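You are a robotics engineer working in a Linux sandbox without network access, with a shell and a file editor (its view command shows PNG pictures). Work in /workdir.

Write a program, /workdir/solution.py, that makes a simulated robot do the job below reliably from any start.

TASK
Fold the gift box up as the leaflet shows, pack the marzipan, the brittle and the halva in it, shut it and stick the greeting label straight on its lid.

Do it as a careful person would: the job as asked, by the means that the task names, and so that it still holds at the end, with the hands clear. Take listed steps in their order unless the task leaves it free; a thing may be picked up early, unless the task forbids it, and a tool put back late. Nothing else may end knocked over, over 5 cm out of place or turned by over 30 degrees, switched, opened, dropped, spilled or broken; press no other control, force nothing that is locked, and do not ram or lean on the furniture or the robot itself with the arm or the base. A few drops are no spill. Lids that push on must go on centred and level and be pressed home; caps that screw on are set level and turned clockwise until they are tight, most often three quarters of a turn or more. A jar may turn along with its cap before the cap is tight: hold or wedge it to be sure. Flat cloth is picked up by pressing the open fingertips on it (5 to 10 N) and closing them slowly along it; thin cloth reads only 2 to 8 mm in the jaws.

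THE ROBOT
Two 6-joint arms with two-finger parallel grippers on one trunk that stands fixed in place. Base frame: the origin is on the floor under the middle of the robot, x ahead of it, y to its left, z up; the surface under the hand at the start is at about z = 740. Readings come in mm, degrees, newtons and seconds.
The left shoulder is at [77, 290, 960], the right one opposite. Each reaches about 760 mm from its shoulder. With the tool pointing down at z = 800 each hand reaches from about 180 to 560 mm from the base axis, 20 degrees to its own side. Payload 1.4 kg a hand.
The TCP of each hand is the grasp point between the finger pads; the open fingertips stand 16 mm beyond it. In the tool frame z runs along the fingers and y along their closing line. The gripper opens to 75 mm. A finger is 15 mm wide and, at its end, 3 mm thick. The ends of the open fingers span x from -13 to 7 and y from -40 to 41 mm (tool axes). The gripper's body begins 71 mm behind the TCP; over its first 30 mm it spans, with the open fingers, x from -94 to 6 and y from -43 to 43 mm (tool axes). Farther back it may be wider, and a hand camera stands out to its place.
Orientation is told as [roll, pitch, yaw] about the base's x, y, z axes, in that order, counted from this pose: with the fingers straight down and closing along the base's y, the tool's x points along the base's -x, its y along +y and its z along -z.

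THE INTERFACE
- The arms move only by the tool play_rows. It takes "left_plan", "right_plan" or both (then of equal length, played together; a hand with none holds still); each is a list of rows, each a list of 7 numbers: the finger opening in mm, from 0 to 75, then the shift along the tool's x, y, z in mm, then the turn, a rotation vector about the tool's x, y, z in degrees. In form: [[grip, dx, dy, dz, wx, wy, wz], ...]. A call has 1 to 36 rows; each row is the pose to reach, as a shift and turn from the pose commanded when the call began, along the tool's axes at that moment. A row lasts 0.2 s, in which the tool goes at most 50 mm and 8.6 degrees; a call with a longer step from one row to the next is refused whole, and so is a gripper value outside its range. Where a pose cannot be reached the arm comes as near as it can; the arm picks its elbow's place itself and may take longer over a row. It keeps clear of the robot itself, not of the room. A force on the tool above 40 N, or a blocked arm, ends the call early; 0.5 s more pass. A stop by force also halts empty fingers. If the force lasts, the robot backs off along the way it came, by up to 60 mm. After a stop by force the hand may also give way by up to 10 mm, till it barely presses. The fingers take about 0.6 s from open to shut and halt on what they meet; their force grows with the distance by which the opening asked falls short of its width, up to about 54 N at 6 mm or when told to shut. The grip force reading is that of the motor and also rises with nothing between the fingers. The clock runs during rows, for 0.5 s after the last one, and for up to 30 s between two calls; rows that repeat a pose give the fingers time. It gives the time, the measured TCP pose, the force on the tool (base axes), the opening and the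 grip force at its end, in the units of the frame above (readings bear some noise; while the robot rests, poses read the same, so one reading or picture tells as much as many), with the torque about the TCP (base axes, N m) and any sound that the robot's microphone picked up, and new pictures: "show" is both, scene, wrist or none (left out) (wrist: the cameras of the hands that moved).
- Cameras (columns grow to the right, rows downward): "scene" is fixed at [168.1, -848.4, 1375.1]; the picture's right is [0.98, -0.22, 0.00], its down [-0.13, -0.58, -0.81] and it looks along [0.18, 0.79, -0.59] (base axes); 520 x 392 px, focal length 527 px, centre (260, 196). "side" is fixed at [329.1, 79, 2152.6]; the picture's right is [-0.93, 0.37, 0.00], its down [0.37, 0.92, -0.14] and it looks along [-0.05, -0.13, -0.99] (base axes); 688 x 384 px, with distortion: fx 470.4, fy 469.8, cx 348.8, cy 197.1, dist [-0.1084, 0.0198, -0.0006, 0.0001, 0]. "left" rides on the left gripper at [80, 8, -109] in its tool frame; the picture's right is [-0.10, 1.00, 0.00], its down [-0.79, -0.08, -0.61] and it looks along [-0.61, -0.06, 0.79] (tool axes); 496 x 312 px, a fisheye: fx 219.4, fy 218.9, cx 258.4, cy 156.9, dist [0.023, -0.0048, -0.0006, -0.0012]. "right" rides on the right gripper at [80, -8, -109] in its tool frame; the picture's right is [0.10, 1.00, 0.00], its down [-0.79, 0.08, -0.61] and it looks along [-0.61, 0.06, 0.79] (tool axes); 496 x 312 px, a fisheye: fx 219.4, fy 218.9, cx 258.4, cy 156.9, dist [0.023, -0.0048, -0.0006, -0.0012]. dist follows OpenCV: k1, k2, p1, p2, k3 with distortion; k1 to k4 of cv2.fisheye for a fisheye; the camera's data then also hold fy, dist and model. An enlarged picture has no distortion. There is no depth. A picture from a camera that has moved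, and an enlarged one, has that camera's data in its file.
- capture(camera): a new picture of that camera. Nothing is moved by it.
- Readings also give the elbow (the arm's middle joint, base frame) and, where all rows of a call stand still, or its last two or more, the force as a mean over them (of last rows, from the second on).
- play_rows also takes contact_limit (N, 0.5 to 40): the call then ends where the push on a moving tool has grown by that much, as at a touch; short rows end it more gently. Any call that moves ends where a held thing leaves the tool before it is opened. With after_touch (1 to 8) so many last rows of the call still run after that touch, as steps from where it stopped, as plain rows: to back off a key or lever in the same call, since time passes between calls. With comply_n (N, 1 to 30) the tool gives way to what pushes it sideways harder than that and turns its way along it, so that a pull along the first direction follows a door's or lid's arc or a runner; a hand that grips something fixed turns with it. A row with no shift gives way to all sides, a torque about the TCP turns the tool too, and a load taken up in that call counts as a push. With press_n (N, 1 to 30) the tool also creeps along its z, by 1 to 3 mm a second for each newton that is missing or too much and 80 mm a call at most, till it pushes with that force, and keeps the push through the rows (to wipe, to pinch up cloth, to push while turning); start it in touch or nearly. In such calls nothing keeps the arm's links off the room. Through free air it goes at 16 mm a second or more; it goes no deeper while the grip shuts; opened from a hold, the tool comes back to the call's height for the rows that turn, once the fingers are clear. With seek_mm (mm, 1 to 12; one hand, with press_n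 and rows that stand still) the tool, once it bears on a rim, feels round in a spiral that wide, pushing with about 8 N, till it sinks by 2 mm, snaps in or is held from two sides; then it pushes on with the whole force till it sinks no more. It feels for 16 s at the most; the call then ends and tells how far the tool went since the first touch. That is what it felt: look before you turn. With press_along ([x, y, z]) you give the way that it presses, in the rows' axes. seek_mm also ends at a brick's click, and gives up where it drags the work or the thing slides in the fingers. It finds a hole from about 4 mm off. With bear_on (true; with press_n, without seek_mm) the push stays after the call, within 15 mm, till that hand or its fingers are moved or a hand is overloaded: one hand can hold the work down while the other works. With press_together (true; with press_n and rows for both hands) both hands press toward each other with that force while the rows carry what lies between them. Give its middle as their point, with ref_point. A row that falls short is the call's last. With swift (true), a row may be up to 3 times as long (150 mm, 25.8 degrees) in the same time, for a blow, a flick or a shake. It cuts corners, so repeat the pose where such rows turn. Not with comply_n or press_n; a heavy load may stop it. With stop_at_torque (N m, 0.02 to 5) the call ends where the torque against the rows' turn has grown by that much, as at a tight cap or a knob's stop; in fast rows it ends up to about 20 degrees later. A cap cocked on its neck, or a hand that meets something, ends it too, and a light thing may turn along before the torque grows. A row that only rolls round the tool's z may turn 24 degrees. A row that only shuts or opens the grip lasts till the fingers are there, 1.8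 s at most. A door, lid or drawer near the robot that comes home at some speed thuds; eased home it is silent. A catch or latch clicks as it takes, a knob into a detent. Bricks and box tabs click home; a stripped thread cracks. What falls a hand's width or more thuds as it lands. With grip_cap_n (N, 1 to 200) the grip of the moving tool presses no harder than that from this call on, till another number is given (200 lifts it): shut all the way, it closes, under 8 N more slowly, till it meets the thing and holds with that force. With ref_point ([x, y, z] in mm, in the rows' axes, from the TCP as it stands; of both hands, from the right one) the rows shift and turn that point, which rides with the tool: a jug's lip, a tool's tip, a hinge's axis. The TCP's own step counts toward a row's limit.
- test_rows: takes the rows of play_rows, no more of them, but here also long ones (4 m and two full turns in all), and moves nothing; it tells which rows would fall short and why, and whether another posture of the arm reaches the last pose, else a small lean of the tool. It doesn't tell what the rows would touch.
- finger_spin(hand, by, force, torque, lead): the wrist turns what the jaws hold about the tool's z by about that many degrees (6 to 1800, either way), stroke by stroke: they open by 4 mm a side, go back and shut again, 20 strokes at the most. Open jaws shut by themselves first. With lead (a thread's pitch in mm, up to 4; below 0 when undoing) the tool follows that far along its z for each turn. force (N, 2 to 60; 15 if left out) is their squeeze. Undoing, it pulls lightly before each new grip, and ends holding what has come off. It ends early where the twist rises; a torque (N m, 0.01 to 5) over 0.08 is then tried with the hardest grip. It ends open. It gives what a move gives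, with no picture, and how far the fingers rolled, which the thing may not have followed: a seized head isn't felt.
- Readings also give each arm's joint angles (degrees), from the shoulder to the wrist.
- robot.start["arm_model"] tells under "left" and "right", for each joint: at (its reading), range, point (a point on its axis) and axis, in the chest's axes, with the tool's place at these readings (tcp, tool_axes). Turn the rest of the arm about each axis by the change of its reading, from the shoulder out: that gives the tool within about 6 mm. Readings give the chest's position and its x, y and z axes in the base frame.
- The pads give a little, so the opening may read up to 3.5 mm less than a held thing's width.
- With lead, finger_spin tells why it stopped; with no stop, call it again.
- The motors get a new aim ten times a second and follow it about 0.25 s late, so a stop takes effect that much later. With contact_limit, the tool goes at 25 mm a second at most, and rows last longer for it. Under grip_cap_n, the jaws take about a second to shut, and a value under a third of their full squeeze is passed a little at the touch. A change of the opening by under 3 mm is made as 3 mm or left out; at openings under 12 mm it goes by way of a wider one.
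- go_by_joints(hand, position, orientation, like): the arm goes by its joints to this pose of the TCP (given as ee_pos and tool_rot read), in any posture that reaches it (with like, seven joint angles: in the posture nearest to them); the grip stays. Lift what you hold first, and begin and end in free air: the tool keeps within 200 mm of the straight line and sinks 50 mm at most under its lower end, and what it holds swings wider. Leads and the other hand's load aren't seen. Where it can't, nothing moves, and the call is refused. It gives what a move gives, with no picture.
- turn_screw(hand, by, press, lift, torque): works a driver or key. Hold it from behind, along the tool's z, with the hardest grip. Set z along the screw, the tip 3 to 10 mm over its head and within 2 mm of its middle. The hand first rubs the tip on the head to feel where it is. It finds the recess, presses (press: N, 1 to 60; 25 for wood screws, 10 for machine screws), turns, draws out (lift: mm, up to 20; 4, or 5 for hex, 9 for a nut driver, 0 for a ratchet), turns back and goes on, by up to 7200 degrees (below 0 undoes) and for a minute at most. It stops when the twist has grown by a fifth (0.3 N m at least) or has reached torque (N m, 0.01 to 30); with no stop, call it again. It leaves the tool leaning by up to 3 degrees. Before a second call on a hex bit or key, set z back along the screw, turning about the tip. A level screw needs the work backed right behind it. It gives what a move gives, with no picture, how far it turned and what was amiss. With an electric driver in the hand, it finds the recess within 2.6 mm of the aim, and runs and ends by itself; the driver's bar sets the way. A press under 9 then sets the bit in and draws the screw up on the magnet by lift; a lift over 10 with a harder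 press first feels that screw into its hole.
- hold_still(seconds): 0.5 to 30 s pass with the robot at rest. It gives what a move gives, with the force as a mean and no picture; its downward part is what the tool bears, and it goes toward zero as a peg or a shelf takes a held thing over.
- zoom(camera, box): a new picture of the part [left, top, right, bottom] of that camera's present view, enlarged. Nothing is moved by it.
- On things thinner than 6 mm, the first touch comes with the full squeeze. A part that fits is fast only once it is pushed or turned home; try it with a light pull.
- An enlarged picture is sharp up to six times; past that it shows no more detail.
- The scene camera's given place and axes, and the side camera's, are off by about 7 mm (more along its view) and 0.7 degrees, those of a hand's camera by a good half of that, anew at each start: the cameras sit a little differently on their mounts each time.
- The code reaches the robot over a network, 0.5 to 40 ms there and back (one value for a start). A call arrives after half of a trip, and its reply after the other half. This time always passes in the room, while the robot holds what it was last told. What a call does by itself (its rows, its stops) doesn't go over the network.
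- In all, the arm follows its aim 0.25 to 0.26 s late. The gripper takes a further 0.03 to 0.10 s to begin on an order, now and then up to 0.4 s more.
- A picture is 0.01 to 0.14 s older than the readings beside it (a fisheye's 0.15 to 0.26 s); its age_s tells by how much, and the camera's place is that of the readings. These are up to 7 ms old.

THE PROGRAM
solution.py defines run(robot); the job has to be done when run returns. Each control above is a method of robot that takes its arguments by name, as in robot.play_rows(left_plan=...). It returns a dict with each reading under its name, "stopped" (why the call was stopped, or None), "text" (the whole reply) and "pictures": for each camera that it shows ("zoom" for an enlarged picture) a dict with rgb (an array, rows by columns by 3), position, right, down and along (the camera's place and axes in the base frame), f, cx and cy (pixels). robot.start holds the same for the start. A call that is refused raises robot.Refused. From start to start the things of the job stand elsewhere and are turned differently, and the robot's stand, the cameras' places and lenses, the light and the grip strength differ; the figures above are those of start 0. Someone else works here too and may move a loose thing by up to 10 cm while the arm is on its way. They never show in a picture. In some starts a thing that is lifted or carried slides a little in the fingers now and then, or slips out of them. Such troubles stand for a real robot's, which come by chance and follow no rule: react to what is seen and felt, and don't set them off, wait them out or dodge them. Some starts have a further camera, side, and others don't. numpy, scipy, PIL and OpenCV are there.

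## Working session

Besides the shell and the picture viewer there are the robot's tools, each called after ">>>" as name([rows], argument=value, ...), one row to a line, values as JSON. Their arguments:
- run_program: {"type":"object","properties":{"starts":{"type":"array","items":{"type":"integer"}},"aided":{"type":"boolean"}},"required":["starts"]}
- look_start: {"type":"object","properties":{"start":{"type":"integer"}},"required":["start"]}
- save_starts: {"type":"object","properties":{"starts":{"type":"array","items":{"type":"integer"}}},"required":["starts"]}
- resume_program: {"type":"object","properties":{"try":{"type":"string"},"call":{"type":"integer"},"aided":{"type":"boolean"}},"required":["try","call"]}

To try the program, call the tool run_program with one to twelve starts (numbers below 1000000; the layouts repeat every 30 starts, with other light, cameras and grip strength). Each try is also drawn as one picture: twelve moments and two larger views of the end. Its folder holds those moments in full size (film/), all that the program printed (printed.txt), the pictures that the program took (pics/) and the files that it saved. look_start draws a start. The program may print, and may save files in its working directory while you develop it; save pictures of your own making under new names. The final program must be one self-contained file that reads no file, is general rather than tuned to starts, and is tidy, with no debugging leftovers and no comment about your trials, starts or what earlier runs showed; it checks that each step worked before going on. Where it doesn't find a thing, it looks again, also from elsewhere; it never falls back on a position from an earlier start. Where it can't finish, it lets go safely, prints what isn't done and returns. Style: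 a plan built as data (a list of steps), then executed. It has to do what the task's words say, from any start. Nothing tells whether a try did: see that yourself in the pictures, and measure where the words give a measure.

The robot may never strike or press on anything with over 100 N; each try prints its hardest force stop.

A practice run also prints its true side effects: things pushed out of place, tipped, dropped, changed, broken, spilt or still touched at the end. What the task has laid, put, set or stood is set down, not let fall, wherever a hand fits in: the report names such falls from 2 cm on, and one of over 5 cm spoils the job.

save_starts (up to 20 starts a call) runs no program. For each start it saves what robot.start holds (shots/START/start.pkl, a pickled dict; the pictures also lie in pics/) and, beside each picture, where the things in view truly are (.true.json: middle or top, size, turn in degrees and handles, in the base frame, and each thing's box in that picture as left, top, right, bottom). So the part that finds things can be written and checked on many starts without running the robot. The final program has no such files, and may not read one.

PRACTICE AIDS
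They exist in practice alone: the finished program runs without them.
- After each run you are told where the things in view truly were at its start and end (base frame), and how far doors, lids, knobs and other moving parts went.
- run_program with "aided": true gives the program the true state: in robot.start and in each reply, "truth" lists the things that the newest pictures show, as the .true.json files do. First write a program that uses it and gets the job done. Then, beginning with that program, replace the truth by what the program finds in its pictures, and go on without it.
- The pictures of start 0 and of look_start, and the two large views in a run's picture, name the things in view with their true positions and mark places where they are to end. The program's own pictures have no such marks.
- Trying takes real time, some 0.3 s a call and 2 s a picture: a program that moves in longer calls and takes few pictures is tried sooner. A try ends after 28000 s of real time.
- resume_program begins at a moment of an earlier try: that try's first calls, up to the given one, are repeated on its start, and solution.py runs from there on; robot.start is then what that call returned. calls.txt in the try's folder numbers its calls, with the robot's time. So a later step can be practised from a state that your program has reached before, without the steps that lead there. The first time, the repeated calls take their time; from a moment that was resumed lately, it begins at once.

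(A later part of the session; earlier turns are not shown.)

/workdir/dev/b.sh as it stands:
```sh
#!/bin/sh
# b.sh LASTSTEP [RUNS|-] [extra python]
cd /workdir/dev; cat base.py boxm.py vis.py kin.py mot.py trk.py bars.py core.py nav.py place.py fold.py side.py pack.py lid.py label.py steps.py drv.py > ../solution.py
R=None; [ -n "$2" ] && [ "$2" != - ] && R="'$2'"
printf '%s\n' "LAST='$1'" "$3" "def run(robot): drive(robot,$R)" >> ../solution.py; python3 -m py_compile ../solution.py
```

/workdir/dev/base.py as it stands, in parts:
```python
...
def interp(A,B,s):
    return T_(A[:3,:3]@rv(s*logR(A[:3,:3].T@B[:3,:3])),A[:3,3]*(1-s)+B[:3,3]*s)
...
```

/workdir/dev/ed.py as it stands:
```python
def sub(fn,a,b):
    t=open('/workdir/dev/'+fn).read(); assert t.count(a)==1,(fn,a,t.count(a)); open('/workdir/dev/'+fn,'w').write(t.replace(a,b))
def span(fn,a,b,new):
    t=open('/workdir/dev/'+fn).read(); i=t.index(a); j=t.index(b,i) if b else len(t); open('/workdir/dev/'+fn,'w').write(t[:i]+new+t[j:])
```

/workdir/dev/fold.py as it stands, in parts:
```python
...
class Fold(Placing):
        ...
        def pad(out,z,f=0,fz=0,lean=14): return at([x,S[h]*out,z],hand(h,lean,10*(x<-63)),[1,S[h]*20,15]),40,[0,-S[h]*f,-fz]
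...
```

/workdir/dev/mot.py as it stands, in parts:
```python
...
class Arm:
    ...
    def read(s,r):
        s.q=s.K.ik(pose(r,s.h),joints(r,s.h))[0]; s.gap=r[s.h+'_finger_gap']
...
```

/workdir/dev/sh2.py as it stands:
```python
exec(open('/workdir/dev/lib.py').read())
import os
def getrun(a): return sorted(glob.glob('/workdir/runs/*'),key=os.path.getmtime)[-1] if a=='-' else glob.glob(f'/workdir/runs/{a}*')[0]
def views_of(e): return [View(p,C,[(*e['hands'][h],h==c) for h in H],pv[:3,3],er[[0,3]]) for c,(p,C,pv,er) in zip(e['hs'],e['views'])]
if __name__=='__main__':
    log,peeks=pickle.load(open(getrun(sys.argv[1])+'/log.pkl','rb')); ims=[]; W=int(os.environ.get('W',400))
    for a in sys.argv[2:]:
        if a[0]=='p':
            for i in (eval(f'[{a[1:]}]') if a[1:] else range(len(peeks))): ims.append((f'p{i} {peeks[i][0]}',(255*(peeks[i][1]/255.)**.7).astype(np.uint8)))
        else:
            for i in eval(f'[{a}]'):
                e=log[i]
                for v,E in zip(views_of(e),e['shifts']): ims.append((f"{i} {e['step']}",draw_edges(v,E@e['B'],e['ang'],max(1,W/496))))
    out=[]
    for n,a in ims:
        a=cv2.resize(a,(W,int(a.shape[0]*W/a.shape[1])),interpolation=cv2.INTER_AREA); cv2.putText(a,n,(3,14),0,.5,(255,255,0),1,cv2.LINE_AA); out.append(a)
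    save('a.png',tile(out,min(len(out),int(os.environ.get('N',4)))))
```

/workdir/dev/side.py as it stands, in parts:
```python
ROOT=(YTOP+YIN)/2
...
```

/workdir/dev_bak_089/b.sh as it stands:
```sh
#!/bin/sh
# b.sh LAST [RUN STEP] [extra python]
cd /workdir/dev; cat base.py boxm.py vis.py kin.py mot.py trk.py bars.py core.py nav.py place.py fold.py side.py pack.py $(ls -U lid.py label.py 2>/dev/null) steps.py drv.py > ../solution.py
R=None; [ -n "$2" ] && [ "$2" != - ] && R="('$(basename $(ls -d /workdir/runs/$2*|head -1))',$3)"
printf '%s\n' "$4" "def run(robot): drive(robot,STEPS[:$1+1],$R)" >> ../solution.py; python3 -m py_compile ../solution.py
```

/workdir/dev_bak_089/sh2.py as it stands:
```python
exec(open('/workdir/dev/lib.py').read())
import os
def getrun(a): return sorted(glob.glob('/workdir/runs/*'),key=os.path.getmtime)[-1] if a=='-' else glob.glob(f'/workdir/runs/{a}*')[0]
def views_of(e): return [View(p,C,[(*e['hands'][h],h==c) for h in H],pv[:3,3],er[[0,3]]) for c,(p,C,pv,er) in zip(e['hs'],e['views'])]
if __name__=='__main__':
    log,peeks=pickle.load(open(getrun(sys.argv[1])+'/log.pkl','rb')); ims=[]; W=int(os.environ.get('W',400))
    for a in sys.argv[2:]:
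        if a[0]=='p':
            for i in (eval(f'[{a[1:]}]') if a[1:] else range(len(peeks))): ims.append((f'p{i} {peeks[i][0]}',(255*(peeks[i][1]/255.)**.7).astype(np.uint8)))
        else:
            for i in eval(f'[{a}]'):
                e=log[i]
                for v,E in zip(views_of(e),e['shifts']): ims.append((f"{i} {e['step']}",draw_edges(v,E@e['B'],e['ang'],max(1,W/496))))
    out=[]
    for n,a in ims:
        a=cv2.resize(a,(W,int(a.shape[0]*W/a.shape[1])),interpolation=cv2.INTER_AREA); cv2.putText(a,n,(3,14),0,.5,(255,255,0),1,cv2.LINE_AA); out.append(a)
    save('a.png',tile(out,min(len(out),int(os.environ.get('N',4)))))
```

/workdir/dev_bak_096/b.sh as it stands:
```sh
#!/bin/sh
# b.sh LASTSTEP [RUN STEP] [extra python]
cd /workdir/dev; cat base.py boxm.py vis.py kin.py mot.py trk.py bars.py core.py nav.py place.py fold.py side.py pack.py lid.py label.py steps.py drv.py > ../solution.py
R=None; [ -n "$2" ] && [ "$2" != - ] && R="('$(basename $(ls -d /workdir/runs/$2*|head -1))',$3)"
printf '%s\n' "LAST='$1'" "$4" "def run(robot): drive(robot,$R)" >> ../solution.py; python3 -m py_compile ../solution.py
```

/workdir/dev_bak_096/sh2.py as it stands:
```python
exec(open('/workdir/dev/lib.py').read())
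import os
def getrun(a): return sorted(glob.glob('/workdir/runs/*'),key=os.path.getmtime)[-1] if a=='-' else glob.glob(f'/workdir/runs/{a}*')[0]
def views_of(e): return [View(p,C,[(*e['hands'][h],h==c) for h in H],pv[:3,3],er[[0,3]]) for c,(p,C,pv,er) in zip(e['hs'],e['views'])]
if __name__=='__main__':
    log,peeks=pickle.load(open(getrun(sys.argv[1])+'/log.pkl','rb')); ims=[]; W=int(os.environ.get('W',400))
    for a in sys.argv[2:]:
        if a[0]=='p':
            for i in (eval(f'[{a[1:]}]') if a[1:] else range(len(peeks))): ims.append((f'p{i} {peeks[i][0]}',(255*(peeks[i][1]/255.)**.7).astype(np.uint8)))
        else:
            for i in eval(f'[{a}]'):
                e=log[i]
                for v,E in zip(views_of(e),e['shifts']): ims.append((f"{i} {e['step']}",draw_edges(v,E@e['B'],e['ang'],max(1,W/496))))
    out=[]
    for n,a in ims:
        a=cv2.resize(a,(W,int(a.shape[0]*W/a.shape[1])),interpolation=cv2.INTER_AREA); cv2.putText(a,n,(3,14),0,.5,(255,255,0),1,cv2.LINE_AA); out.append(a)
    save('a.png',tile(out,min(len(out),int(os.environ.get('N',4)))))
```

```bash
cd /workdir; cat runs/138_start1/log.txt | cut -c1-200
```

```text
    0 415,-19,5,0  front=88 innerL=0 outerL=0 topL=1 -12,222,3 e-4,1,1 F0,1,4 F-3,-0,5
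    2 415,-19,5,0  front=88 innerL=0 outerL=0 topL=1 -13,222,2 e-5,2,0 F-5,1,6 F-3,-2,6
    0 415,-22,5,0  earFL=85 front=88 innerL=0 outerL=0 topL=1 -11,201,3 e-3,-6,1 F-5,8,6 F-2,-2,5
    2 416,-26,5,0  earFL=85 front=88 innerL=0 outerL=0 topL=0 -8,197,4 e-0,-10,2 F-5,3,2 F-3,-2,6
    4 416,-27,4,0  earFL=85 front=88 innerL=3 outerL=5 topL=4 -7,196,23 e1,-8,-0 F6,2,-2 F-3,-2,7
    6 416,-27,5,0  earFL=85 front=88 innerL=7 outerL=8 topL=8 -8,194,40 e0,-3,-2 F6,2,-1 F-2,-3,7
    8 416,-28,5,0  earFL=85 front=88 innerL=12 outerL=12 topL=12 -7,181,49 e1,-3,2 F-1,5,-4 F-1,-2,7
    10 416,-28,5,0  earFL=85 front=88 innerL=14 outerL=13 topL=14 -7,179,48 e1,12,-1 F-6,6,2 F-2,-2,7
    12 415,-29,5,0  earBL=86 earFL=85 innerL=15 outerL=-0 topL=47 -9,162,43 e-1,12,-0 F5,-0,1 F-2,-2,7
    14 415,-29,5,0  earBL=86 earFL=85 innerL=15 outerL=-0 topL=72 -8,142,45 e-0,0,6 F-5,5,5 F-2,-1,7
    0 415,-25,5,1  earBL=86 earFL=85 innerL=9 outerL=23 topL=55 -8,151,63 e-0,-9,-2 F1,0,-7 F-1,-2,7
    2 415,-25,5,1  earFL=85 innerL=3 outerL=48 topL=37 -7,132,87 e0,-2,-3 F-4,7,-2 F-2,-2,7
    4 414,-25,5,1  earFL=88 innerL=-3 outerL=76 topL=17 -8,103,99 e-0,2,-0 F-5,7,-0 F-1,-1,6
   held 414,-25,5 FRONT=88 BACK=87 EARBL=86 earBR=90 earFL=88 earFR=90 innerR=93 outerL=77 outerR=90 topL=17 topR=88 e-1,1,-0 e-11,-9,-8
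    0 414,-25,5,1  earFL=85 innerL=5 outerL=46 topL=37 -8,136,83 e-0,-6,-2 F4,-5,-2 F-2,-1,7
    2 414,-25,5,0  earFL=85 innerL=4 outerL=40 topL=38 -6,133,85 e2,0,1 F-4,5,-1 F-2,-1,7
    4 414,-25,5,0  back=88 front=88 innerL=4 topL=38 -11,200,134 e-3,5,-2 F4,-2,0 F-1,-2,7
20 lift_side left @ 302 414,-25,5,0 OUTERL=42 EARFL=84 EARBL=86 back=88 earBR=90 earFR=90 front=88 innerL=4 innerR=93 outerR=90 topL=38 topR=88
```

```bash
cd /workdir; dev/b.sh "lift_side" 112 'MAXT=0; WATCH=("outerL","topL","innerL","earFL","earBL","front","back"); PEEK=0; trace_moves(("scene","right"),size=150,at=(0,120,50))'
```

```text
(no output)
```

>>> resume_program(try="112_start1", call=214, aided=true)

```text
start 1: the program ran to its end; ended at 477 s after 27 calls; force stops 0; side effects: eid box right side is still touched; eid box right inner is still touched; picture: runs/139_start1/film.png
truly, at the start (base frame, mm): gift box middle [379.0, -35.0, 741.0], turned -93.0 degrees; marzipan middle [504.0, 319.0, 757.0], turned -117.0 degrees; gift box inside top [383.0, -35.0, 743.0], turned -93.0 degrees; brittle middle [580.0, 286.0, 756.0], turned -113.0 degrees; halva middle [655.0, 254.0, 757.0], turned -109.0 degrees; greeting label middle [468.0, -422.0, 815.0], turned -89.0 degrees; gift box right front ear middle [281.0, -152.0, 741.0], turned to -0.0 degrees (shut 90.0, open 0.0); gift box front wall middle [286.0, -30.0, 741.0], turned to 0.0 degrees (shut 90.0, open 0.0); gift box right outer wall middle [372.0, -164.0, 741.0], turned to 0.0 degrees (shut 90.0, open 0.0); gift box right wall top middle [370.0, -199.0, 741.0], turned to 0.0 degrees (shut 90.0, open 0.0); gift box right inner wall middle [369.0, -233.0, 741.0], turned to 0.0 degrees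 (shut 90.0, open 0.0); gift box right back ear middle [464.0, -162.0, 741.0], turned to 0.0 degrees (shut 90.0, open 0.0); gift box back wall middle [472.0, -39.0, 741.0], turned to -0.0 degrees (shut 90.0, open 0.0); gift box left front ear middle [294.0, 92.0, 741.0], turned to -0.0 degrees (shut 90.0, open 0.0); gift box left outer wall middle [386.0, 95.0, 741.0], turned to 0.0 degrees (shut 90.0, open 0.0); gift box left wall top middle [387.0, 130.0, 741.0], turned to 0.0 degrees (shut 90.0, open 0.0)
truly, at the end (base frame, mm): gift box middle [415.0, -26.0, 741.0], turned -85.0 degrees; marzipan middle [504.0, 319.0, 757.0], turned -117.0 degrees; gift box inside top [419.0, -26.0, 743.0], turned -85.0 degrees; brittle middle [580.0, 286.0, 756.0], turned -113.0 degrees; halva middle [655.0, 254.0, 757.0], turned -109.0 degrees; greeting label middle [468.0, -422.0, 815.0], turned -89.0 degrees; gift box right front ear middle [388.0, -124.0, 773.0], turned to 89.6 degrees (shut 90.0, open 0.0); gift box right inner wall middle [423.0, -118.0, 774.0], turned to 92.6 degrees (shut 90.0, open 0.0); gift box right outer wall middle [423.0, -124.0, 773.0], turned to 89.9 degrees (shut 90.0, open 0.0); gift box right wall top middle [423.0, -121.0, 805.0], turned to 87.9 degrees (shut 90.0, open 0.0); gift box right back ear middle [458.0, -118.0, 773.0], turned to 89.6 degrees (shut 90.0, open 0.0); gift box left inner wall middle [401.0, 127.0, 819.0], turned to 4.0 degrees (shut 90.0, open 0.0); gift box front wall middle [352.0, -32.0, 773.0], turned to 88.0 degrees (shut 90.0, open 0.0); gift box right lid wing middle [492.0, -131.0, 865.0], turned to -1.2 degrees (shut 90.0, open 0.0); gift box back wall middle [477.0, -21.0, 773.0], turned to 88.0 degrees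 (shut 90.0, open 0.0); gift box left wall top middle [402.0, 121.0, 785.0], turned to 34.9 degrees (shut 90.0, open 0.0)
truly, parts that move: gift box right front ear turns from 90 (shut) to 0 (open) degrees: -0 at the start, -0 to 89.9 on the way, 89.6 at the end; gift box front wall turns from 90 (shut) to 0 (open) degrees: 0 at the start, 0 to 88 on the way, 88 at the end; gift box right outer wall turns from 90 (shut) to 0 (open) degrees: 0 at the start, 0 to 90.4 on the way, 89.9 at the end; gift box right wall top turns from 90 (shut) to 0 (open) degrees: 0 at the start, 0 to 88.3 on the way, 87.9 at the end; gift box right inner wall turns from 90 (shut) to 0 (open) degrees: 0 at the start, 0 to 92.6 on the way, 92.6 at the end; gift box right back ear turns from 90 (shut) to 0 (open) degrees: 0 at the start, 0 to 89.9 on the way, 89.6 at the end; gift box back wall turns from 90 (shut) to 0 (open) degrees: -0 at the start, -0 to 88 on the way, 88 at the end; gift box left front ear turns from 90 (shut) to 0 (open) degrees: -0 at the start, -0 to 88.2 on the way, 88.2 at the end
END 20lift_side 241 []
```

```bash
cd /workdir; cat runs/139_start1/log.txt | cut -c1-200; W=400 N=4 python3 dev/sh2.py 139 p
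```

```text
   mv 217 415,-19,5 18,-406,74,-4,0 l:-10,221,31 e-2,-0,-3  back=88 front=88 innerL=0 outerL=0 topL=1
   mv 222 415,-19,5 18,-406,74,-4,0 l:-14,222,2 e-6,2,-0  front=88 innerL=0 outerL=0 topL=1
   mv 226 415,-29,5 19,-396,74,-4,0 l:-7,142,45 e1,0,6  earBL=86 earFL=85 innerL=16 outerL=-0 topL=71
   mv 231 416,-26,5 17,-399,74,-4,0 l:-7,157,33 e2,-11,2  earBL=86 earFL=85 innerL=17 outerL=1 topL=70
   mv 235 415,-26,5 18,-399,74,-4,0 l:-7,103,98 e0,2,-1  earFL=88 innerL=-2 outerL=76 topL=17
   mv 240 415,-26,5 18,-399,74,-4,0 l:-10,200,135 e-3,5,-1  back=88 front=88 innerL=4 topL=35
20 lift_side left @ 241 415,-26,5,0 OUTERL=42 EARFL=84 EARBL=86 back=88 earBR=90 earFR=90 front=88 innerR=93 outerR=90 topL=35 topR=88
```

View /workdir/v/a.png

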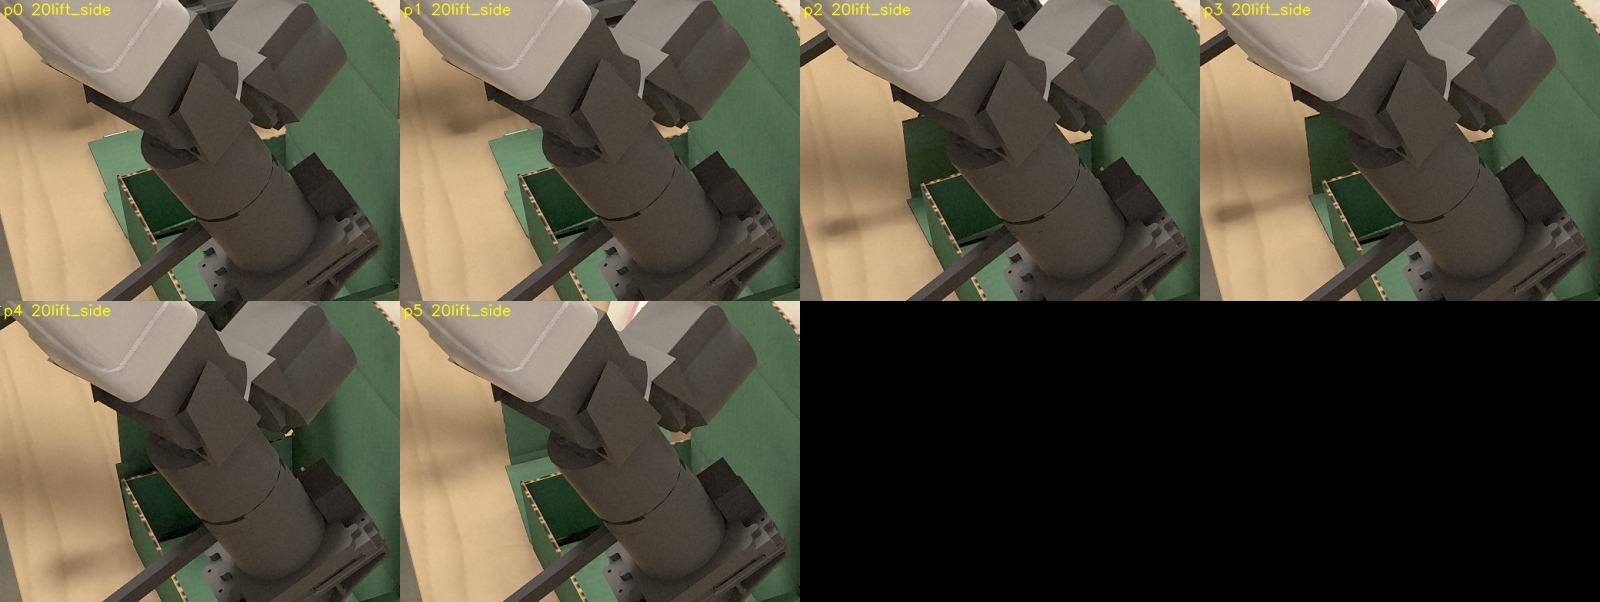

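```bash
cd /workdir; diff <(sed -n '/def lift_side/,/def hold_side/p' dev_bak_096/side.py) <(sed -n '/def lift_side/,/def hold_side/p' dev/side.py) | cut -c1-220; grep -n -A7 "^def prising" dev_bak_096/*.py | cut -c1-220; dev/b.sh "lift_side" 112 'MAXT=0; PEEK=2; WATCH=("outerL","topL","innerL","outerR","topR","innerR","front","back")'
```

```text
3c3,4
<         gap=40; n=LR[h]
---
>         def pad(u,z,f=0,fz=0,lean=14,pitch=0,gap=40): return at([-8,S[h]*u,z],hand(h,lean,pitch),[1,S[h]*gap/2,15]),gap,[0,-S[h]*f,-fz]
>         def grip(outer,gap=0,f=0): return pad(YW+68*sincos(outer)[1]+2+gap/4,68*sincos(outer)[0]+32,f,0,0,-25,gap)
6,14c7,18
<         def pad(u,z,f=0,fz=0,lean=14,pitch=0,gap=gap): return at([-8,S[h]*u,z],hand(h,lean,pitch),[1,S[h]*gap/2,15]),gap,[0,-S[h]*f,-fz]
<         s.aim(gap,**{h:[pad(240,110)[0],pad(240,30)[0]]})
<         s.follow({h:[pad(240,12),pad(240,-1.5),pad(240,-1.5,0,4)]},hold=1); floor=max(-3,tf(inv(s.frame[h])@s.arm[h].pose(),[1,S[h]*gap/2,15])[2])
<         if floor>8: raise Trouble('the finger does not get down beside the flap')
<         way=[pad(ROOT+r,floor+z,f,fz) for r,z,f,fz in prising(63.7,0,7,68)]
<         s.follow({h:way+[pad(ROOT+18,42,1,0,10,-12),pad(ROOT+6,42,1,0,6,-24),pad(ROOT-8,40,1,0,0,-25,30)]},mm=6); s.wait(2)
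<         def grip(outer,gap=0): return pad(YW+68*sincos(outer)[1]+2+gap/4,68*sincos(outer)[0]+34,0,0,0,-25,gap)
<         s.follow({h:[grip(0,14),grip(0)]},hold=2,kw=dict(grip_cap_n=20)); s.gripping('the side flap',h)
<         s.follow({h:[grip(a) for a in (15,30,45,60,75,90)]}); s.wait(3)
---
>         _,out,high=np.abs(tf(frames(s.ang)['inner'+LR[h]],[0,S[h]*YEDGE,0]))
>         if high>42:
>             start=s.ang['outer'+LR[h]]; out=max(out,YW+68*sincos(start)[1])+14
>             s.aim(50,**{h:[pad(out,z,0,0,0,-25,50)[0] for z in (170,high+25)]}); s.follow({h:[pad(out,68*sincos(start)[0]+30,0,0,0,-25,50),grip(start,30)]})
>         else:
>             start=0; s.aim(40,**{h:[pad(240,110)[0],pad(240,30)[0]]})
>             s.follow({h:[pad(240,12),pad(240,-1.5),pad(240,-1.5,0,4)]},hold=1); floor=max(-3,tf(inv(s.frame[h])@s.arm[h].pose(),[1,S[h]*20,15])[2])
>             s.expect(floor<8,'the finger does not get down beside the flap')
>             way=[pad(ROOT+r,floor+z,f,fz,np.interp(a,(8,30,45,68),(14,28,28,14))) for a,r,z,f,fz in prising(63.7,0,7,68)]
>             s.follow({h:way+[pad(ROOT+18,44,1,0,10,-12),pad(ROOT+6,42,1,0,6,-24),pad(ROOT-8,40,1,0,0,-25,30)]},mm=6); s.wait(2)
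>         s.follow({h:[grip(start,14),grip(start)]},hold=2,kw=dict(grip_cap_n=20)); s.gripping('the side flap',h)
>         s.follow({h:[grip(a,0,a/40) for a in np.linspace(start,90,7)[1:]]}); s.wait(3); rose=np.linalg.norm(s.bot.err(h))<20
16c20
<         s.ang.update(side_angles(h,42,15))
---
>         s.expect(rose,'the side flap did not rise'); s.ang.update(side_angles('outer'+LR[h],42,15)); s.bot.heard.clear()
dev_bak_096/fold.py:1:def prising(length,start,squeeze,top):
dev_bak_096/fold.py-2-    """The way of a pad that lifts a flap by its edge: distance from the hinge, height, squeeze, and press on the table."""
dev_bak_096/fold.py-3-    edge=length*sincos(start)[1]-2; way=[(edge,0,0,4),(edge,0,squeeze,4),(edge,0,squeeze,4),(edge,0,squeeze,0)]
dev_bak_096/fold.py-4-    for a in np.linspace(start,top,9)[1:]:
dev_bak_096/fold.py-5-        below=max(length*sincos(start)[0],np.interp(a,(22,55),(0,15)))
dev_bak_096/fold.py-6-        way.append((length*sincos(a)[1]-2,length*sincos(a)[0]-below,squeeze*np.interp(a,(0,45,65),(1,.7,.1)),0))
dev_bak_096/fold.py-7-    return way
dev_bak_096/fold.py-8-EAR_REACH=472
```

>>> resume_program(try="112_start3", call=232, aided=true)

```text
start 3: the program ran to its end; ended at 505 s after 15 calls; force stops 0; side effects: eid box right side is still touched; eid box right inner is still touched; picture: runs/140_start3/film.png
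truly, at the start (base frame, mm): gift box middle [235.0, -115.0, 741.0], turned -93.0 degrees; marzipan middle [410.0, 258.0, 757.0], turned 89.0 degrees; gift box inside top [239.0, -115.0, 743.0], turned -93.0 degrees; brittle middle [328.0, 255.0, 756.0], turned 93.0 degrees; halva middle [246.0, 251.0, 757.0], turned 97.0 degrees; greeting label middle [377.0, -392.0, 815.0], turned -105.0 degrees; gift box back wall middle [328.0, -120.0, 741.0], turned to -0.0 degrees (shut 90.0, open 0.0); gift box left inner wall middle [246.0, 84.0, 741.0], turned to 0.0 degrees (shut 90.0, open 0.0); gift box left wall top middle [244.0, 50.0, 741.0], turned to 0.0 degrees (shut 90.0, open 0.0); gift box right back ear middle [320.0, -242.0, 741.0], turned to 0.0 degrees (shut 90.0, open 0.0); gift box left back ear middle [333.0, 2.0, 741.0], turned to 0.0 degrees (shut 90.0, open 0.0); gift box lid middle [419.0, -125.0, 741.0], turned to -0.0 degrees (shut 90.0, open 0.0); gift box left outer wall middle [242.0, 15.0, 741.0], turned to 0.0 degrees (shut 90.0, open 0.0); gift box right outer wall middle [228.0, -245.0, 741.0], turned to 0.0 degrees (shut 90.0, open 0.0); gift box right lid wing middle [414.0, -235.0, 741.0], turned to 0.0 degrees (shut 90.0, open 0.0); sweets board middle [328.0, 255.0, 744.0], turned 93.0 degrees
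truly, at the end (base frame, mm): gift box middle [371.0, -105.0, 741.0], turned -88.0 degrees; marzipan middle [410.0, 258.0, 757.0], turned 89.0 degrees; brittle middle [328.0, 255.0, 756.0], turned 93.0 degrees; halva middle [246.0, 251.0, 757.0], turned 97.0 degrees; greeting label middle [377.0, -392.0, 815.0], turned -105.0 degrees; gift box right inner wall middle [374.0, -196.0, 775.0], turned to 99.8 degrees (shut 90.0, open 0.0); gift box right front ear middle [339.0, -201.0, 773.0], turned to 89.7 degrees (shut 90.0, open 0.0); gift box right outer wall middle [374.0, -203.0, 773.0], turned to 90.1 degrees (shut 90.0, open 0.0); gift box right wall top middle [374.0, -199.0, 805.0], turned to 80.6 degrees (shut 90.0, open 0.0); gift box right back ear middle [409.0, -198.0, 773.0], turned to 89.7 degrees (shut 90.0, open 0.0); gift box left inner wall middle [365.0, 48.0, 820.0], turned to 3.7 degrees (shut 90.0, open 0.0); gift box front wall middle [308.0, -107.0, 773.0], turned to 88.2 degrees (shut 90.0, open 0.0); gift box right lid wing middle [441.0, -213.0, 865.0], turned to -0.1 degrees (shut 90.0, open 0.0); gift box left wall top middle [365.0, 42.0, 786.0], turned to 36.2 degrees (shut 90.0, open 0.0); gift box back wall middle [433.0, -102.0, 773.0], turned to 87.8 degrees (shut 90.0, open 0.0); gift box left lid wing middle [433.0, 8.0, 865.0], turned to -0.5 degrees (shut 90.0, open 0.0)
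truly, parts that move: gift box back wall turns from 90 (shut) to 0 (open) degrees: -0 at the start, -0 to 138.7 on the way, 87.8 at the end; gift box left inner wall turns from 90 (shut) to 0 (open) degrees: 0 at the start, -3.3 to 16.1 on the way, 3.7 at the end; gift box left wall top turns from 90 (shut) to 0 (open) degrees: 0 at the start, 0 to 69.8 on the way, 36.2 at the end; gift box right back ear turns from 90 (shut) to 0 (open) degrees: 0 at the start, 0 to 146.8 on the way, 89.7 at the end; gift box left back ear turns from 90 (shut) to 0 (open) degrees: 0 at the start, -5 to 143.3 on the way, 84.3 at the end; gift box lid turns from 90 (shut) to 0 (open) degrees: -0 at the start, -0.2 to 0.1 on the way, -0.1 at the end; gift box left outer wall turns from 90 (shut) to 0 (open) degrees: 0 at the start, -0.1 to 78 on the way, 78 at the end; gift box right outer wall turns from 90 (shut) to 0 (open) degrees: 0 at the start, 0 to 90.4 on the way, 90.1 at the end
END 20lift_side 247 []
```

>>> resume_program(try="112_start5", call=172, aided=true)

```text
start 5: the program ran to its end; ended at 379 s after 23 calls; force stops 0; side effects: eid box is still touched; picture: runs/141_start5/film.png
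truly, at the start (base frame, mm): gift box middle [242.0, -21.0, 741.0], turned -92.0 degrees; marzipan middle [218.0, 426.0, 757.0], turned -143.0 degrees; gift box inside top [246.0, -21.0, 743.0], turned -92.0 degrees; brittle middle [271.0, 364.0, 756.0], turned -139.0 degrees; halva middle [324.0, 302.0, 757.0], turned -135.0 degrees; greeting label middle [380.0, -342.0, 815.0], turned -79.0 degrees; gift box back wall middle [336.0, -24.0, 741.0], turned to -0.0 degrees (shut 90.0, open 0.0); gift box right outer wall middle [239.0, -151.0, 741.0], turned to 0.0 degrees (shut 90.0, open 0.0); gift box front wall middle [150.0, -18.0, 741.0], turned to 0.0 degrees (shut 90.0, open 0.0); gift box right back ear middle [330.0, -146.0, 741.0], turned to 0.0 degrees (shut 90.0, open 0.0); gift box left outer wall middle [246.0, 109.0, 741.0], turned to 0.0 degrees (shut 90.0, open 0.0); gift box right wall top middle [238.0, -186.0, 741.0], turned to 0.0 degrees (shut 90.0, open 0.0); gift box left back ear middle [338.0, 99.0, 741.0], turned to 0.0 degrees (shut 90.0, open 0.0); gift box right front ear middle [147.0, -141.0, 741.0], turned to -0.0 degrees (shut 90.0, open 0.0); sweets board middle [271.0, 364.0, 744.0], turned -139.0 degrees; gift box lid middle [427.0, -27.0, 741.0], turned to -0.0 degrees (shut 90.0, open 0.0)
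truly, at the end (base frame, mm): gift box middle [387.0, 38.0, 741.0], turned -109.0 degrees; marzipan middle [222.0, 427.0, 757.0], turned -139.0 degrees; gift box inside top [391.0, 36.0, 743.0], turned -109.0 degrees; brittle middle [279.0, 369.0, 756.0], turned -135.0 degrees; halva middle [337.0, 311.0, 757.0], turned -131.0 degrees; greeting label middle [380.0, -342.0, 815.0], turned -79.0 degrees; gift box left front ear middle [381.0, 140.0, 775.0], turned to 89.7 degrees (shut 90.0, open 0.0); gift box front wall middle [325.0, 59.0, 772.0], turned to 81.5 degrees (shut 90.0, open 0.0); gift box left back ear middle [463.0, 114.0, 780.0], turned to 86.3 degrees (shut 90.0, open 0.0); gift box left outer wall middle [429.0, 161.0, 742.0], turned to 0.1 degrees (shut 90.0, open 0.0); gift box back wall middle [457.0, 14.0, 771.0], turned to 67.6 degrees (shut 90.0, open 0.0); gift box right inner wall middle [329.0, -133.0, 793.0], turned to 28.4 degrees (shut 90.0, open 0.0); gift box left wall top middle [440.0, 194.0, 742.0], turned to 0.3 degrees (shut 90.0, open 0.0); gift box right wall top middle [335.0, -114.0, 766.0], turned to 7.7 degrees (shut 90.0, open 0.0); gift box right front ear middle [319.0, -42.0, 775.0], turned to 85.1 degrees (shut 90.0, open 0.0); gift box left inner wall middle [451.0, 226.0, 742.0], turned to 0.2 degrees (shut 90.0, open 0.0)
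truly, parts that move: gift box back wall turns from 90 (shut) to 0 (open) degrees: -0 at the start, -0 to 136.4 on the way, 67.6 at the end; gift box right outer wall turns from 90 (shut) to 0 (open) degrees: 0 at the start, -0.1 to 47.1 on the way, 47.1 at the end; gift box front wall turns from 90 (shut) to 0 (open) degrees: 0 at the start, 0 to 137.6 on the way, 81.5 at the end; gift box right back ear turns from 90 (shut) to 0 (open) degrees: 0 at the start, -0.1 to 141.9 on the way, 83.3 at the end; gift box left outer wall turns from 90 (shut) to 0 (open) degrees: 0 at the start, -0.5 to 2 on the way, 0.1 at the end; gift box right wall top turns from 90 (shut) to 0 (open) degrees: 0 at the start, 0 to 19.8 on the way, 7.7 at the end; gift box left back ear turns from 90 (shut) to 0 (open) degrees: 0 at the start, -2.6 to 146.5 on the way, 86.3 at the end; gift box right front ear turns from 90 (shut) to 0 (open) degrees: -0 at the start, -5.7 to 145.8 on the way, 85.1 at the end
END 15recover 195 ['14lift_side@192']
```

```bash
cd /workdir; cat runs/140_start3/log.txt runs/141_start5/log.txt | cut -c1-200
```

```text
   held 371,-105,2  innerL=13 innerR=100 outerL=-0 outerR=90 topL=70 topR=81 e3,11,5 e-7,-7,-5
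   held 371,-105,2  innerL=-3 innerR=100 outerL=78 outerR=90 topL=17 topR=81 e4,4,4 e-7,-7,-5
20 lift_side left @ 247 371,-105,2,0 OUTERL=42 EARFL=85 EARBL=84 back=88 earBR=90 earFR=90 front=88 innerR=100 outerR=90 topL=36 topR=81
   hold 2.8 -1.2 -2,2,20
   held 387,38,-19  back=68 front=82 innerR=41 outerL=0 outerR=-0 topR=20 e-2,4,-1 e-14,-35,2
   held 387,38,-19  back=68 front=82 innerR=39 outerL=0 outerR=47 topR=15 e-2,4,-1 e-10,-28,2
lift the right side flap: the side flap did not rise
```

```bash
cd /workdir; python3 - <<'E'
exec(open('/workdir/dev/ed.py').read())
sub('side.py',"np.interp(a,(8,30,45,68),(14,28,28,14))","np.interp(a,(8,30,45),(14,28,32))")
sub('side.py',"[pad(ROOT+18,44,1,0,10,-12),pad(ROOT+6,42,1,0,6,-24),pad(ROOT-8,40,1,0,0,-25,30)]","[pad(ROOT+12,47,2,0,32,-8),pad(ROOT,45,2,0,26,-16),pad(ROOT-6,42,2,0,12,-24),pad(ROOT-6,40,1,0,0,-25,30)]")
sub('fold.py',"squeeze*np.interp(a,(0,45,65),(1,.7,.1))","squeeze*np.interp(a,(0,45,65),(1,.7,.25))")
E
dev/b.sh "lift_side" 112 'MAXT=0; PEEK=2; WATCH=("outerL","topL","innerL","outerR","topR","innerR","front","back")'
```

```text
(no output)
```

>>> resume_program(try="112_start5", call=172, aided=true)

```text
start 5: the program ran to its end; ended at 381 s after 21 calls; force stops 0; side effects: eid box is still touched; picture: runs/142_start5/film.png
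truly, at the start (base frame, mm): gift box middle [242.0, -21.0, 741.0], turned -92.0 degrees; marzipan middle [218.0, 426.0, 757.0], turned -143.0 degrees; gift box inside top [246.0, -21.0, 743.0], turned -92.0 degrees; brittle middle [271.0, 364.0, 756.0], turned -139.0 degrees; halva middle [324.0, 302.0, 757.0], turned -135.0 degrees; greeting label middle [380.0, -342.0, 815.0], turned -79.0 degrees; gift box back wall middle [336.0, -24.0, 741.0], turned to -0.0 degrees (shut 90.0, open 0.0); gift box right outer wall middle [239.0, -151.0, 741.0], turned to 0.0 degrees (shut 90.0, open 0.0); gift box front wall middle [150.0, -18.0, 741.0], turned to 0.0 degrees (shut 90.0, open 0.0); gift box right back ear middle [330.0, -146.0, 741.0], turned to 0.0 degrees (shut 90.0, open 0.0); gift box left outer wall middle [246.0, 109.0, 741.0], turned to 0.0 degrees (shut 90.0, open 0.0); gift box right wall top middle [238.0, -186.0, 741.0], turned to 0.0 degrees (shut 90.0, open 0.0); gift box left back ear middle [338.0, 99.0, 741.0], turned to 0.0 degrees (shut 90.0, open 0.0); gift box right front ear middle [147.0, -141.0, 741.0], turned to -0.0 degrees (shut 90.0, open 0.0); sweets board middle [271.0, 364.0, 744.0], turned -139.0 degrees; gift box lid middle [427.0, -27.0, 741.0], turned to -0.0 degrees (shut 90.0, open 0.0)
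truly, at the end (base frame, mm): gift box middle [388.0, 38.0, 741.0], turned -109.0 degrees; marzipan middle [222.0, 427.0, 757.0], turned -139.0 degrees; gift box inside top [391.0, 36.0, 743.0], turned -109.0 degrees; brittle middle [279.0, 369.0, 756.0], turned -135.0 degrees; halva middle [337.0, 311.0, 757.0], turned -131.0 degrees; greeting label middle [380.0, -342.0, 815.0], turned -79.0 degrees; gift box left front ear middle [381.0, 140.0, 776.0], turned to 89.7 degrees (shut 90.0, open 0.0); gift box front wall middle [325.0, 59.0, 772.0], turned to 81.1 degrees (shut 90.0, open 0.0); gift box left back ear middle [464.0, 114.0, 780.0], turned to 86.3 degrees (shut 90.0, open 0.0); gift box right inner wall middle [339.0, -107.0, 821.0], turned to 5.8 degrees (shut 90.0, open 0.0); gift box left outer wall middle [429.0, 161.0, 742.0], turned to 0.2 degrees (shut 90.0, open 0.0); gift box back wall middle [457.0, 14.0, 771.0], turned to 67.5 degrees (shut 90.0, open 0.0); gift box right wall top middle [341.0, -100.0, 788.0], turned to 29.4 degrees (shut 90.0, open 0.0); gift box left wall top middle [440.0, 194.0, 742.0], turned to 0.3 degrees (shut 90.0, open 0.0); gift box right front ear middle [320.0, -42.0, 776.0], turned to 85.3 degrees (shut 90.0, open 0.0); gift box right outer wall middle [349.0, -78.0, 763.0], turned to 42.8 degrees (shut 90.0, open 0.0)
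truly, parts that move: gift box back wall turns from 90 (shut) to 0 (open) degrees: -0 at the start, -0 to 67.5 on the way, 67.5 at the end; gift box right outer wall turns from 90 (shut) to 0 (open) degrees: 0 at the start, 0 to 81.5 on the way, 42.8 at the end; gift box front wall turns from 90 (shut) to 0 (open) degrees: 0 at the start, 0 to 81.6 on the way, 81.1 at the end; gift box right back ear turns from 90 (shut) to 0 (open) degrees: 0 at the start, 0 to 85.8 on the way, 85.8 at the end; gift box left outer wall turns from 90 (shut) to 0 (open) degrees: 0 at the start, 0 to 0.2 on the way, 0.2 at the end; gift box right wall top turns from 90 (shut) to 0 (open) degrees: 0 at the start, 0 to 61.4 on the way, 29.4 at the end; gift box left back ear turns from 90 (shut) to 0 (open) degrees: 0 at the start, 0 to 86.4 on the way, 86.3 at the end; gift box right front ear turns from 90 (shut) to 0 (open) degrees: -0 at the start, -0 to 87.7 on the way, 85.3 at the end
END 14lift_side 193 []
```

```bash
cd /workdir; cat runs/142_start5/log.txt | cut -c1-200; cat dev/pack.py dev/lid.py
```

```text
   hold 2.8 -1.2 -3,2,20
   held 387,38,-19  back=68 front=82 innerR=17 outerL=0 outerR=10 topR=60 e-1,4,-1 e-4,-1,-2
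   held 388,38,-19  back=68 front=81 innerR=-2 outerL=0 outerR=82 topR=12 e-1,4,-1 e-2,-2,-10
14 lift_side right @ 193 388,38,-19,0 EARBR=82 back=68 earBL=86 earFL=90 earFR=85 front=81 innerR=6 outerR=43 topR=29
SLOT=dict(marzipan=(56,-13),brittle=(-51,13),halva=(5,0))
class Pack(Sides):
    def spot(s,name):
        """Looks for a sweet with the left hand's camera, first where it was last seen. Returns how far it is from there."""
        v=s.view('left'); old=s.sweets[name]; T,share,shown=fit_block(v,name,old,(12,12,5,.01,.01,10))
        if share*shown<.6:
            T,score=find_block(v,name,BOARD_Z-3,(old[0,3]-180,old[0,3]+180),(old[1,3]-180,old[1,3]+180))
            if score<.4: return np.inf
            T,share,shown=fit_block(v,name,T,(12,12,5,.01,.01,10)); T=T@planar(0,0,180*(T[:3,0]@old[:3,0]<0))
            if share*shown<.5: return np.inf
        print('   spot',name,f'{share:.2f} {shown:.2f}',ints(T[:3,3]-old[:3,3]))
        s.sweets[name]=T; return np.linalg.norm(T[:2,3]-old[:2,3])+np.linalg.norm(logR(T[:3,:3]@old[:3,:3].T))
    def sweet_grip(s,name):
        """The best way for the left hand to take a sweet, in the sweet's frame, and the width between the jaws."""
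        options=[]; length,width,_=SIZE[name]
        for turn in (0,180,90,270)[:4 if length<OPEN-12 else 2]:
            for pitch in (-32,-22,-42,-12):
                for lean in (0,-7,7,-13,13):
                    G=planar(0,0,turn)@at([-4,0,3.5+abs(lean)*.35],hand('left',lean,pitch)); T=s.sweets[name]@G
                    strain=s.strain('left',T,up(T,60))
                    cost=abs(lean)+abs(pitch+32)*.8+strain+3*max(0,25-s.room([up(T,40)],60)[0])+turn%180/2
                    options.append((cost,len(options),G,length if turn%180 else width))
                    if strain<1: break
        return min(options)[2:]
    def shut(s,h,force):
        """Closes the jaws with no more than this force, and waits till they have come to rest."""
        s.move(hold=2,kw=dict(grip_cap_n=force),**{h:(s.arm[h].goal,0)})
        for _ in range(8):
            gap=s.arm[h].gap; s.bot.take(s.robot.hold_still(seconds=.5))
            if gap-s.arm[h].gap<.4: break
    def trimmed(s,h,T):
        """The pose to ask for so as to get to T, given how the hand now lies off its aim."""
        return T_(np.eye(3),-np.clip(s.bot.err(h),-7,7))@T
    def pick(s,name):
        """Takes a sweet off its board."""
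        h='left'
        if h in s.bot.carrying: return
        for _ in range(5):
            G,width=s.sweet_grip(name); gap=min(OPEN,width+28); s.travel(h,up(s.sweets[name]@G,80),gap); off=s.spot(name)
            if off==np.inf: s.sweets|=s.hunt(name)
            if off>40: continue
            s.move(mm=15,hold=2,**{h:up(s.sweets[name]@G,38)})
            if s.spot(name)<10: break
        else: raise Trouble('the %s is not to be made out'%name)
        T=s.trimmed(h,s.sweets[name]@G); s.move(mm=10,hold=1,**{h:[up(T,20),(T,gap),(T,min(gap,width+14))]}); s.shut(h,5); print('   gap',s.arm[h].gap)
        s.expect(abs(s.arm[h].gap-width)<5,'the %s is not in the jaws'%name)
        if width!=SIZE[name][1]:
            inward=np.r_[[60,300]-T[:2,3],0]; shift=T_(np.eye(3),inward*np.clip(1-510/np.linalg.norm(inward),0,.22)); s.sweets[name]=shift@s.sweets[name]
            s.move(mm=10,hold=2,**{h:[up(T,12),shift@up(T,12),shift@up(T,2)]}); s.release(h)
            return s.pick(name)
        held=inv(s.arm[h].pose())@s.sweets.pop(name); held[1,3]=0; s.bot.carrying[h]=name,held
        s.move(mm=12,**{h:up(T,35)})
    def check_load(s):
        """Feels whether a carried sweet is still in the jaws. If not, it is to be sought below the hand."""
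        for h,(name,held) in list(s.bot.carrying.items()):
            s.shut(h,5); T=s.arm[h].pose()@held
            if s.arm[h].gap<SIZE[name][1]-6: s.sweets[name]=planar(*T[:2,3],yaw_of(T),BOARD_Z); s.bot.carrying.clear()
    def release(s,h):
        T=s.arm[h].goal; s.move(hold=3,kw=dict(grip_cap_n=200),**{h:(T,min(OPEN,s.arm[h].gap+8))}); s.move(mm=15,hold=2,**{h:[back_off(T,25),up(back_off(T,60),50)]})
    def pack(s,name):
        h='left'; length,width,height=SIZE[name]; y,lean=SLOT[name]; held=s.bot.carrying[h][1]
        if name=='halva': y=(s.packed['marzipan']-SIZE['marzipan'][1]/2+s.packed['brittle']+SIZE['brittle'][1]/2)/2
        def seat(held):
            R=hand(h,lean,-32); foot=tf(T_(R,[0,0,0])@held,corners((-length/2,-width/2,0),(length/2,width/2,0)))
            T=T_(R,[5,y,HALF_T]-np.r_[foot.mean(0)[:2],foot[:,2].min()]); T[0,3]-=max(0,tf(T,TIP)[0]-4)
            return T
        s.travel(h,s.frame[h]@planar(-25,0,0,100)@seat(held),0,[slab(held,length,width)],mm=25); s.look(h)
        s.expect(abs(s.arm[h].gap-width)<5,'the %s has slipped out'%name)
        T,share,shown=fit_block(s.view(h),name,s.arm[h].pose()@held,(4,1,3,.5,4,2),(10,6,4,3)); print('   in hand',f'{share:.2f}',ints((inv(s.arm[h].pose()@held)@T)[:3,3]),ints(logR((inv(s.arm[h].pose()@held)@T)[:3,:3])))
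        if share>.55: held=inv(s.arm[h].pose())@T
        T=s.frame[h]@seat(held); s.move(mm=12,hold=2,**{h:[up(T,95),up(T,70)]}); T=s.trimmed(h,T)
        s.move(mm=12,**{h:[up(T,60),up(T,14)]}); s.move(mm=5,hold=2,**{h:(T,0,[0,0,-1])}); s.bot.carrying.clear(); s.wait(.5)
        s.packed[name]=(inv(s.frame[h])@s.arm[h].pose()@held)[1,3]; s.release(h); s.lies(name)
WING_KEYS=[(0,45,0,0),(45,48,-6,0),(95,48,-26,0),(144,42,-46,0)]
class Lid(Pack):
    def tuck_grip(s,h,out=50,depth=38,**ang):
        """The tool's pose (box frame) with the tuck flap between the pads, the tips this deep below its edge."""
        return frames({**s.ang,**ang})['tuck']@at([300.6-depth,S[h]*out,0],Ry(90)@hand(h,15,0,90))
    def leave_tuck(s,h):
        if h in s.holding:
            s.holding.remove(h); s.follow({h:[(s.tuck_grip(h),44)]*3+[(s.tuck_grip(h,160,25),44)]},mm=20,kw=dict(grip_cap_n=200))
    def hold_tuck(s,h):
        """Takes the upright lid by its tuck flap."""
        s.leave_tuck(OTHER[h]); s.travel(OTHER[h],s.home_pose(OTHER[h]),0); s.travel(h,s.frame[h]@s.tuck_grip(h,150,25),44); s.look(h,scan=dict(lid=(-3,25)))
        s.follow({h:[(s.tuck_grip(h),44),(s.tuck_grip(h),0)]},mm=15,hold=2,kw=dict(grip_cap_n=30)); s.gripping('the tuck flap',h)
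        s.ang['lid']=0; s.follow({h:[(s.tuck_grip(h),0,[0,0,-3])]}); s.holding.add(h)
    def crease_wing(s,h):
        """Swings a wing of the lid far in, so that it stays square to the lid."""
        wing='wing'+LR[h]; spots=[(XL+78,S[h]*(YWING+r)) for r in (29,33,37,40)]; way=s.stroke(h,wing,[(s.ang[wing]-20,45,0,0)]+WING_KEYS[1:],spots)
        s.travel(h,s.frame[h]@at((30,S[h]*190,140),hand(h,45,-8)),0); s.look(h,must=False)
        s.follow({h:[(at((82,S[h]*170,143),hand(h,45,0)),0)]+way}); s.wait(7)
        leave=s.stroke(h,wing,[WING_KEYS[3],WING_KEYS[2],(62,*WING_KEYS[2][1:])],spots[3])
        s.follow({h:[w[:2] for w in leave]+[(back_off(leave[-1][0],70),0)]},mm=18)
        s.ang[wing]=85; s.look(h,scan={wing:(0,110)},must=False)
    def pin_box(s,h):
        """Presses the box on the table by the top of a side wall, clear of the lid."""
        T=at([-44,S[h]*96.5,65.5],hand(h,22,-15)); s.travel(h,s.frame[h]@up(back_off(T,40),10),0); s.look(h)
        s.follow({h:[(up(T,10),0),(T,0),(T,0,[0,0,-10])]},mm=8,hold=1); s.holding.add(h)
    def fold_tuck(s,h):
        """Turns the tuck flap well past square, with the lid leaning back to leave the hand room."""
        def grip(lid,tuck): return s.tuck_grip(h,lid=lid,tuck=tuck),0,[.014*tuck,0,0]
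        s.follow({h:[grip(-.27*a,a) for a in range(0,121,12)]},hold=1); s.wait(4)
        s.follow({h:[grip(*k)[:2] for k in ((-18,100),(0,80),(18,64),(3,64))]}); s.ang.update(lid=0,tuck=64); s.holding.remove(h)
        s.follow({h:[(s.tuck_grip(h),30)]*3+[(s.tuck_grip(h,60,-40),30)]},mm=20,kw=dict(grip_cap_n=200)); s.wait(.5)
    def shut_lid(s,h):
        """Pinches the tuck flap toward the lid, swings the lid down till the flap is inside the front wall, and presses it home."""
        def pinch(lid,tuck,r,pitch,spare=0):
            F=frames(dict(back=90,lid=lid,tuck=tuck)); front=tf(F['tuck'],[XT+r,S[h]*32,-HALF_T]); R=hand(h,0,pitch,90)
            gap=(tf(inv(F['lid']),front)[2]+HALF_T)/abs(R[:,1]@F['lid'][:3,2])+spare
            return at(front,R,[1,np.sign(-R[0,1])*gap/2,15]),gap,1.5*(tuck>50)*R[:,2]
        def press(lid,pitch,gap,force=0):
            R=hand(h,0,pitch,90)
            return at(tf(frames(dict(back=90,lid=lid))['lid'],[XT-40,S[h]*32,-HALF_T]),R,[1,np.sign(R[0,1])*gap/2,15]),gap,[0,0,-force]
        first=pinch(0,s.ang['tuck']-20,40,-10,28); s.travel(h,s.frame[h]@planar(0,S[h]*40,0,8)@first[0],first[1]); s.look(h,must=False,scan=dict(lid=(-12,18))); lid=s.ang['lid']
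        s.follow({h:[first]+[pinch(*k) for k in ((lid,70,40,-8,30),(lid,95,40,-4,30),(lid+2,114,42,0,30),(lid+4,116,43,0),(20,118,45,0))]},mm=8,hold=1); s.wait(1)
        s.follow({h:[pinch(*k) for k in ((32,118,45,-6),(46,118,45,-17),(58,118,44,-28),(66,118,42,-33),(73,117,38,-35))]},mm=8,hold=1); s.wait(.5)
        s.follow({h:[press(74,-28,38,2),press(74,-14,48,2),press(75,0,62,2),press(90,0,62,2),press(90,0,62,9)]},mm=6,hold=3); s.wait(6)
        s.follow({h:[press(90,0,62),(up(press(90,0,62)[0],60),62)]},mm=10); s.let_go(OTHER[h])
        s.ang.update(lid=90,tuck=90,wingL=90,wingR=90); s.survey(lid=(0,92)); s.expect(s.ang['lid']>84,'the lid is not shut')
```

```bash
cd /workdir; dev/b.sh end - 'MAXT=3; PEEK=0'; rm -rf dev_bak_089; cp -r dev dev_bak_142
```

```text
(no output)
```

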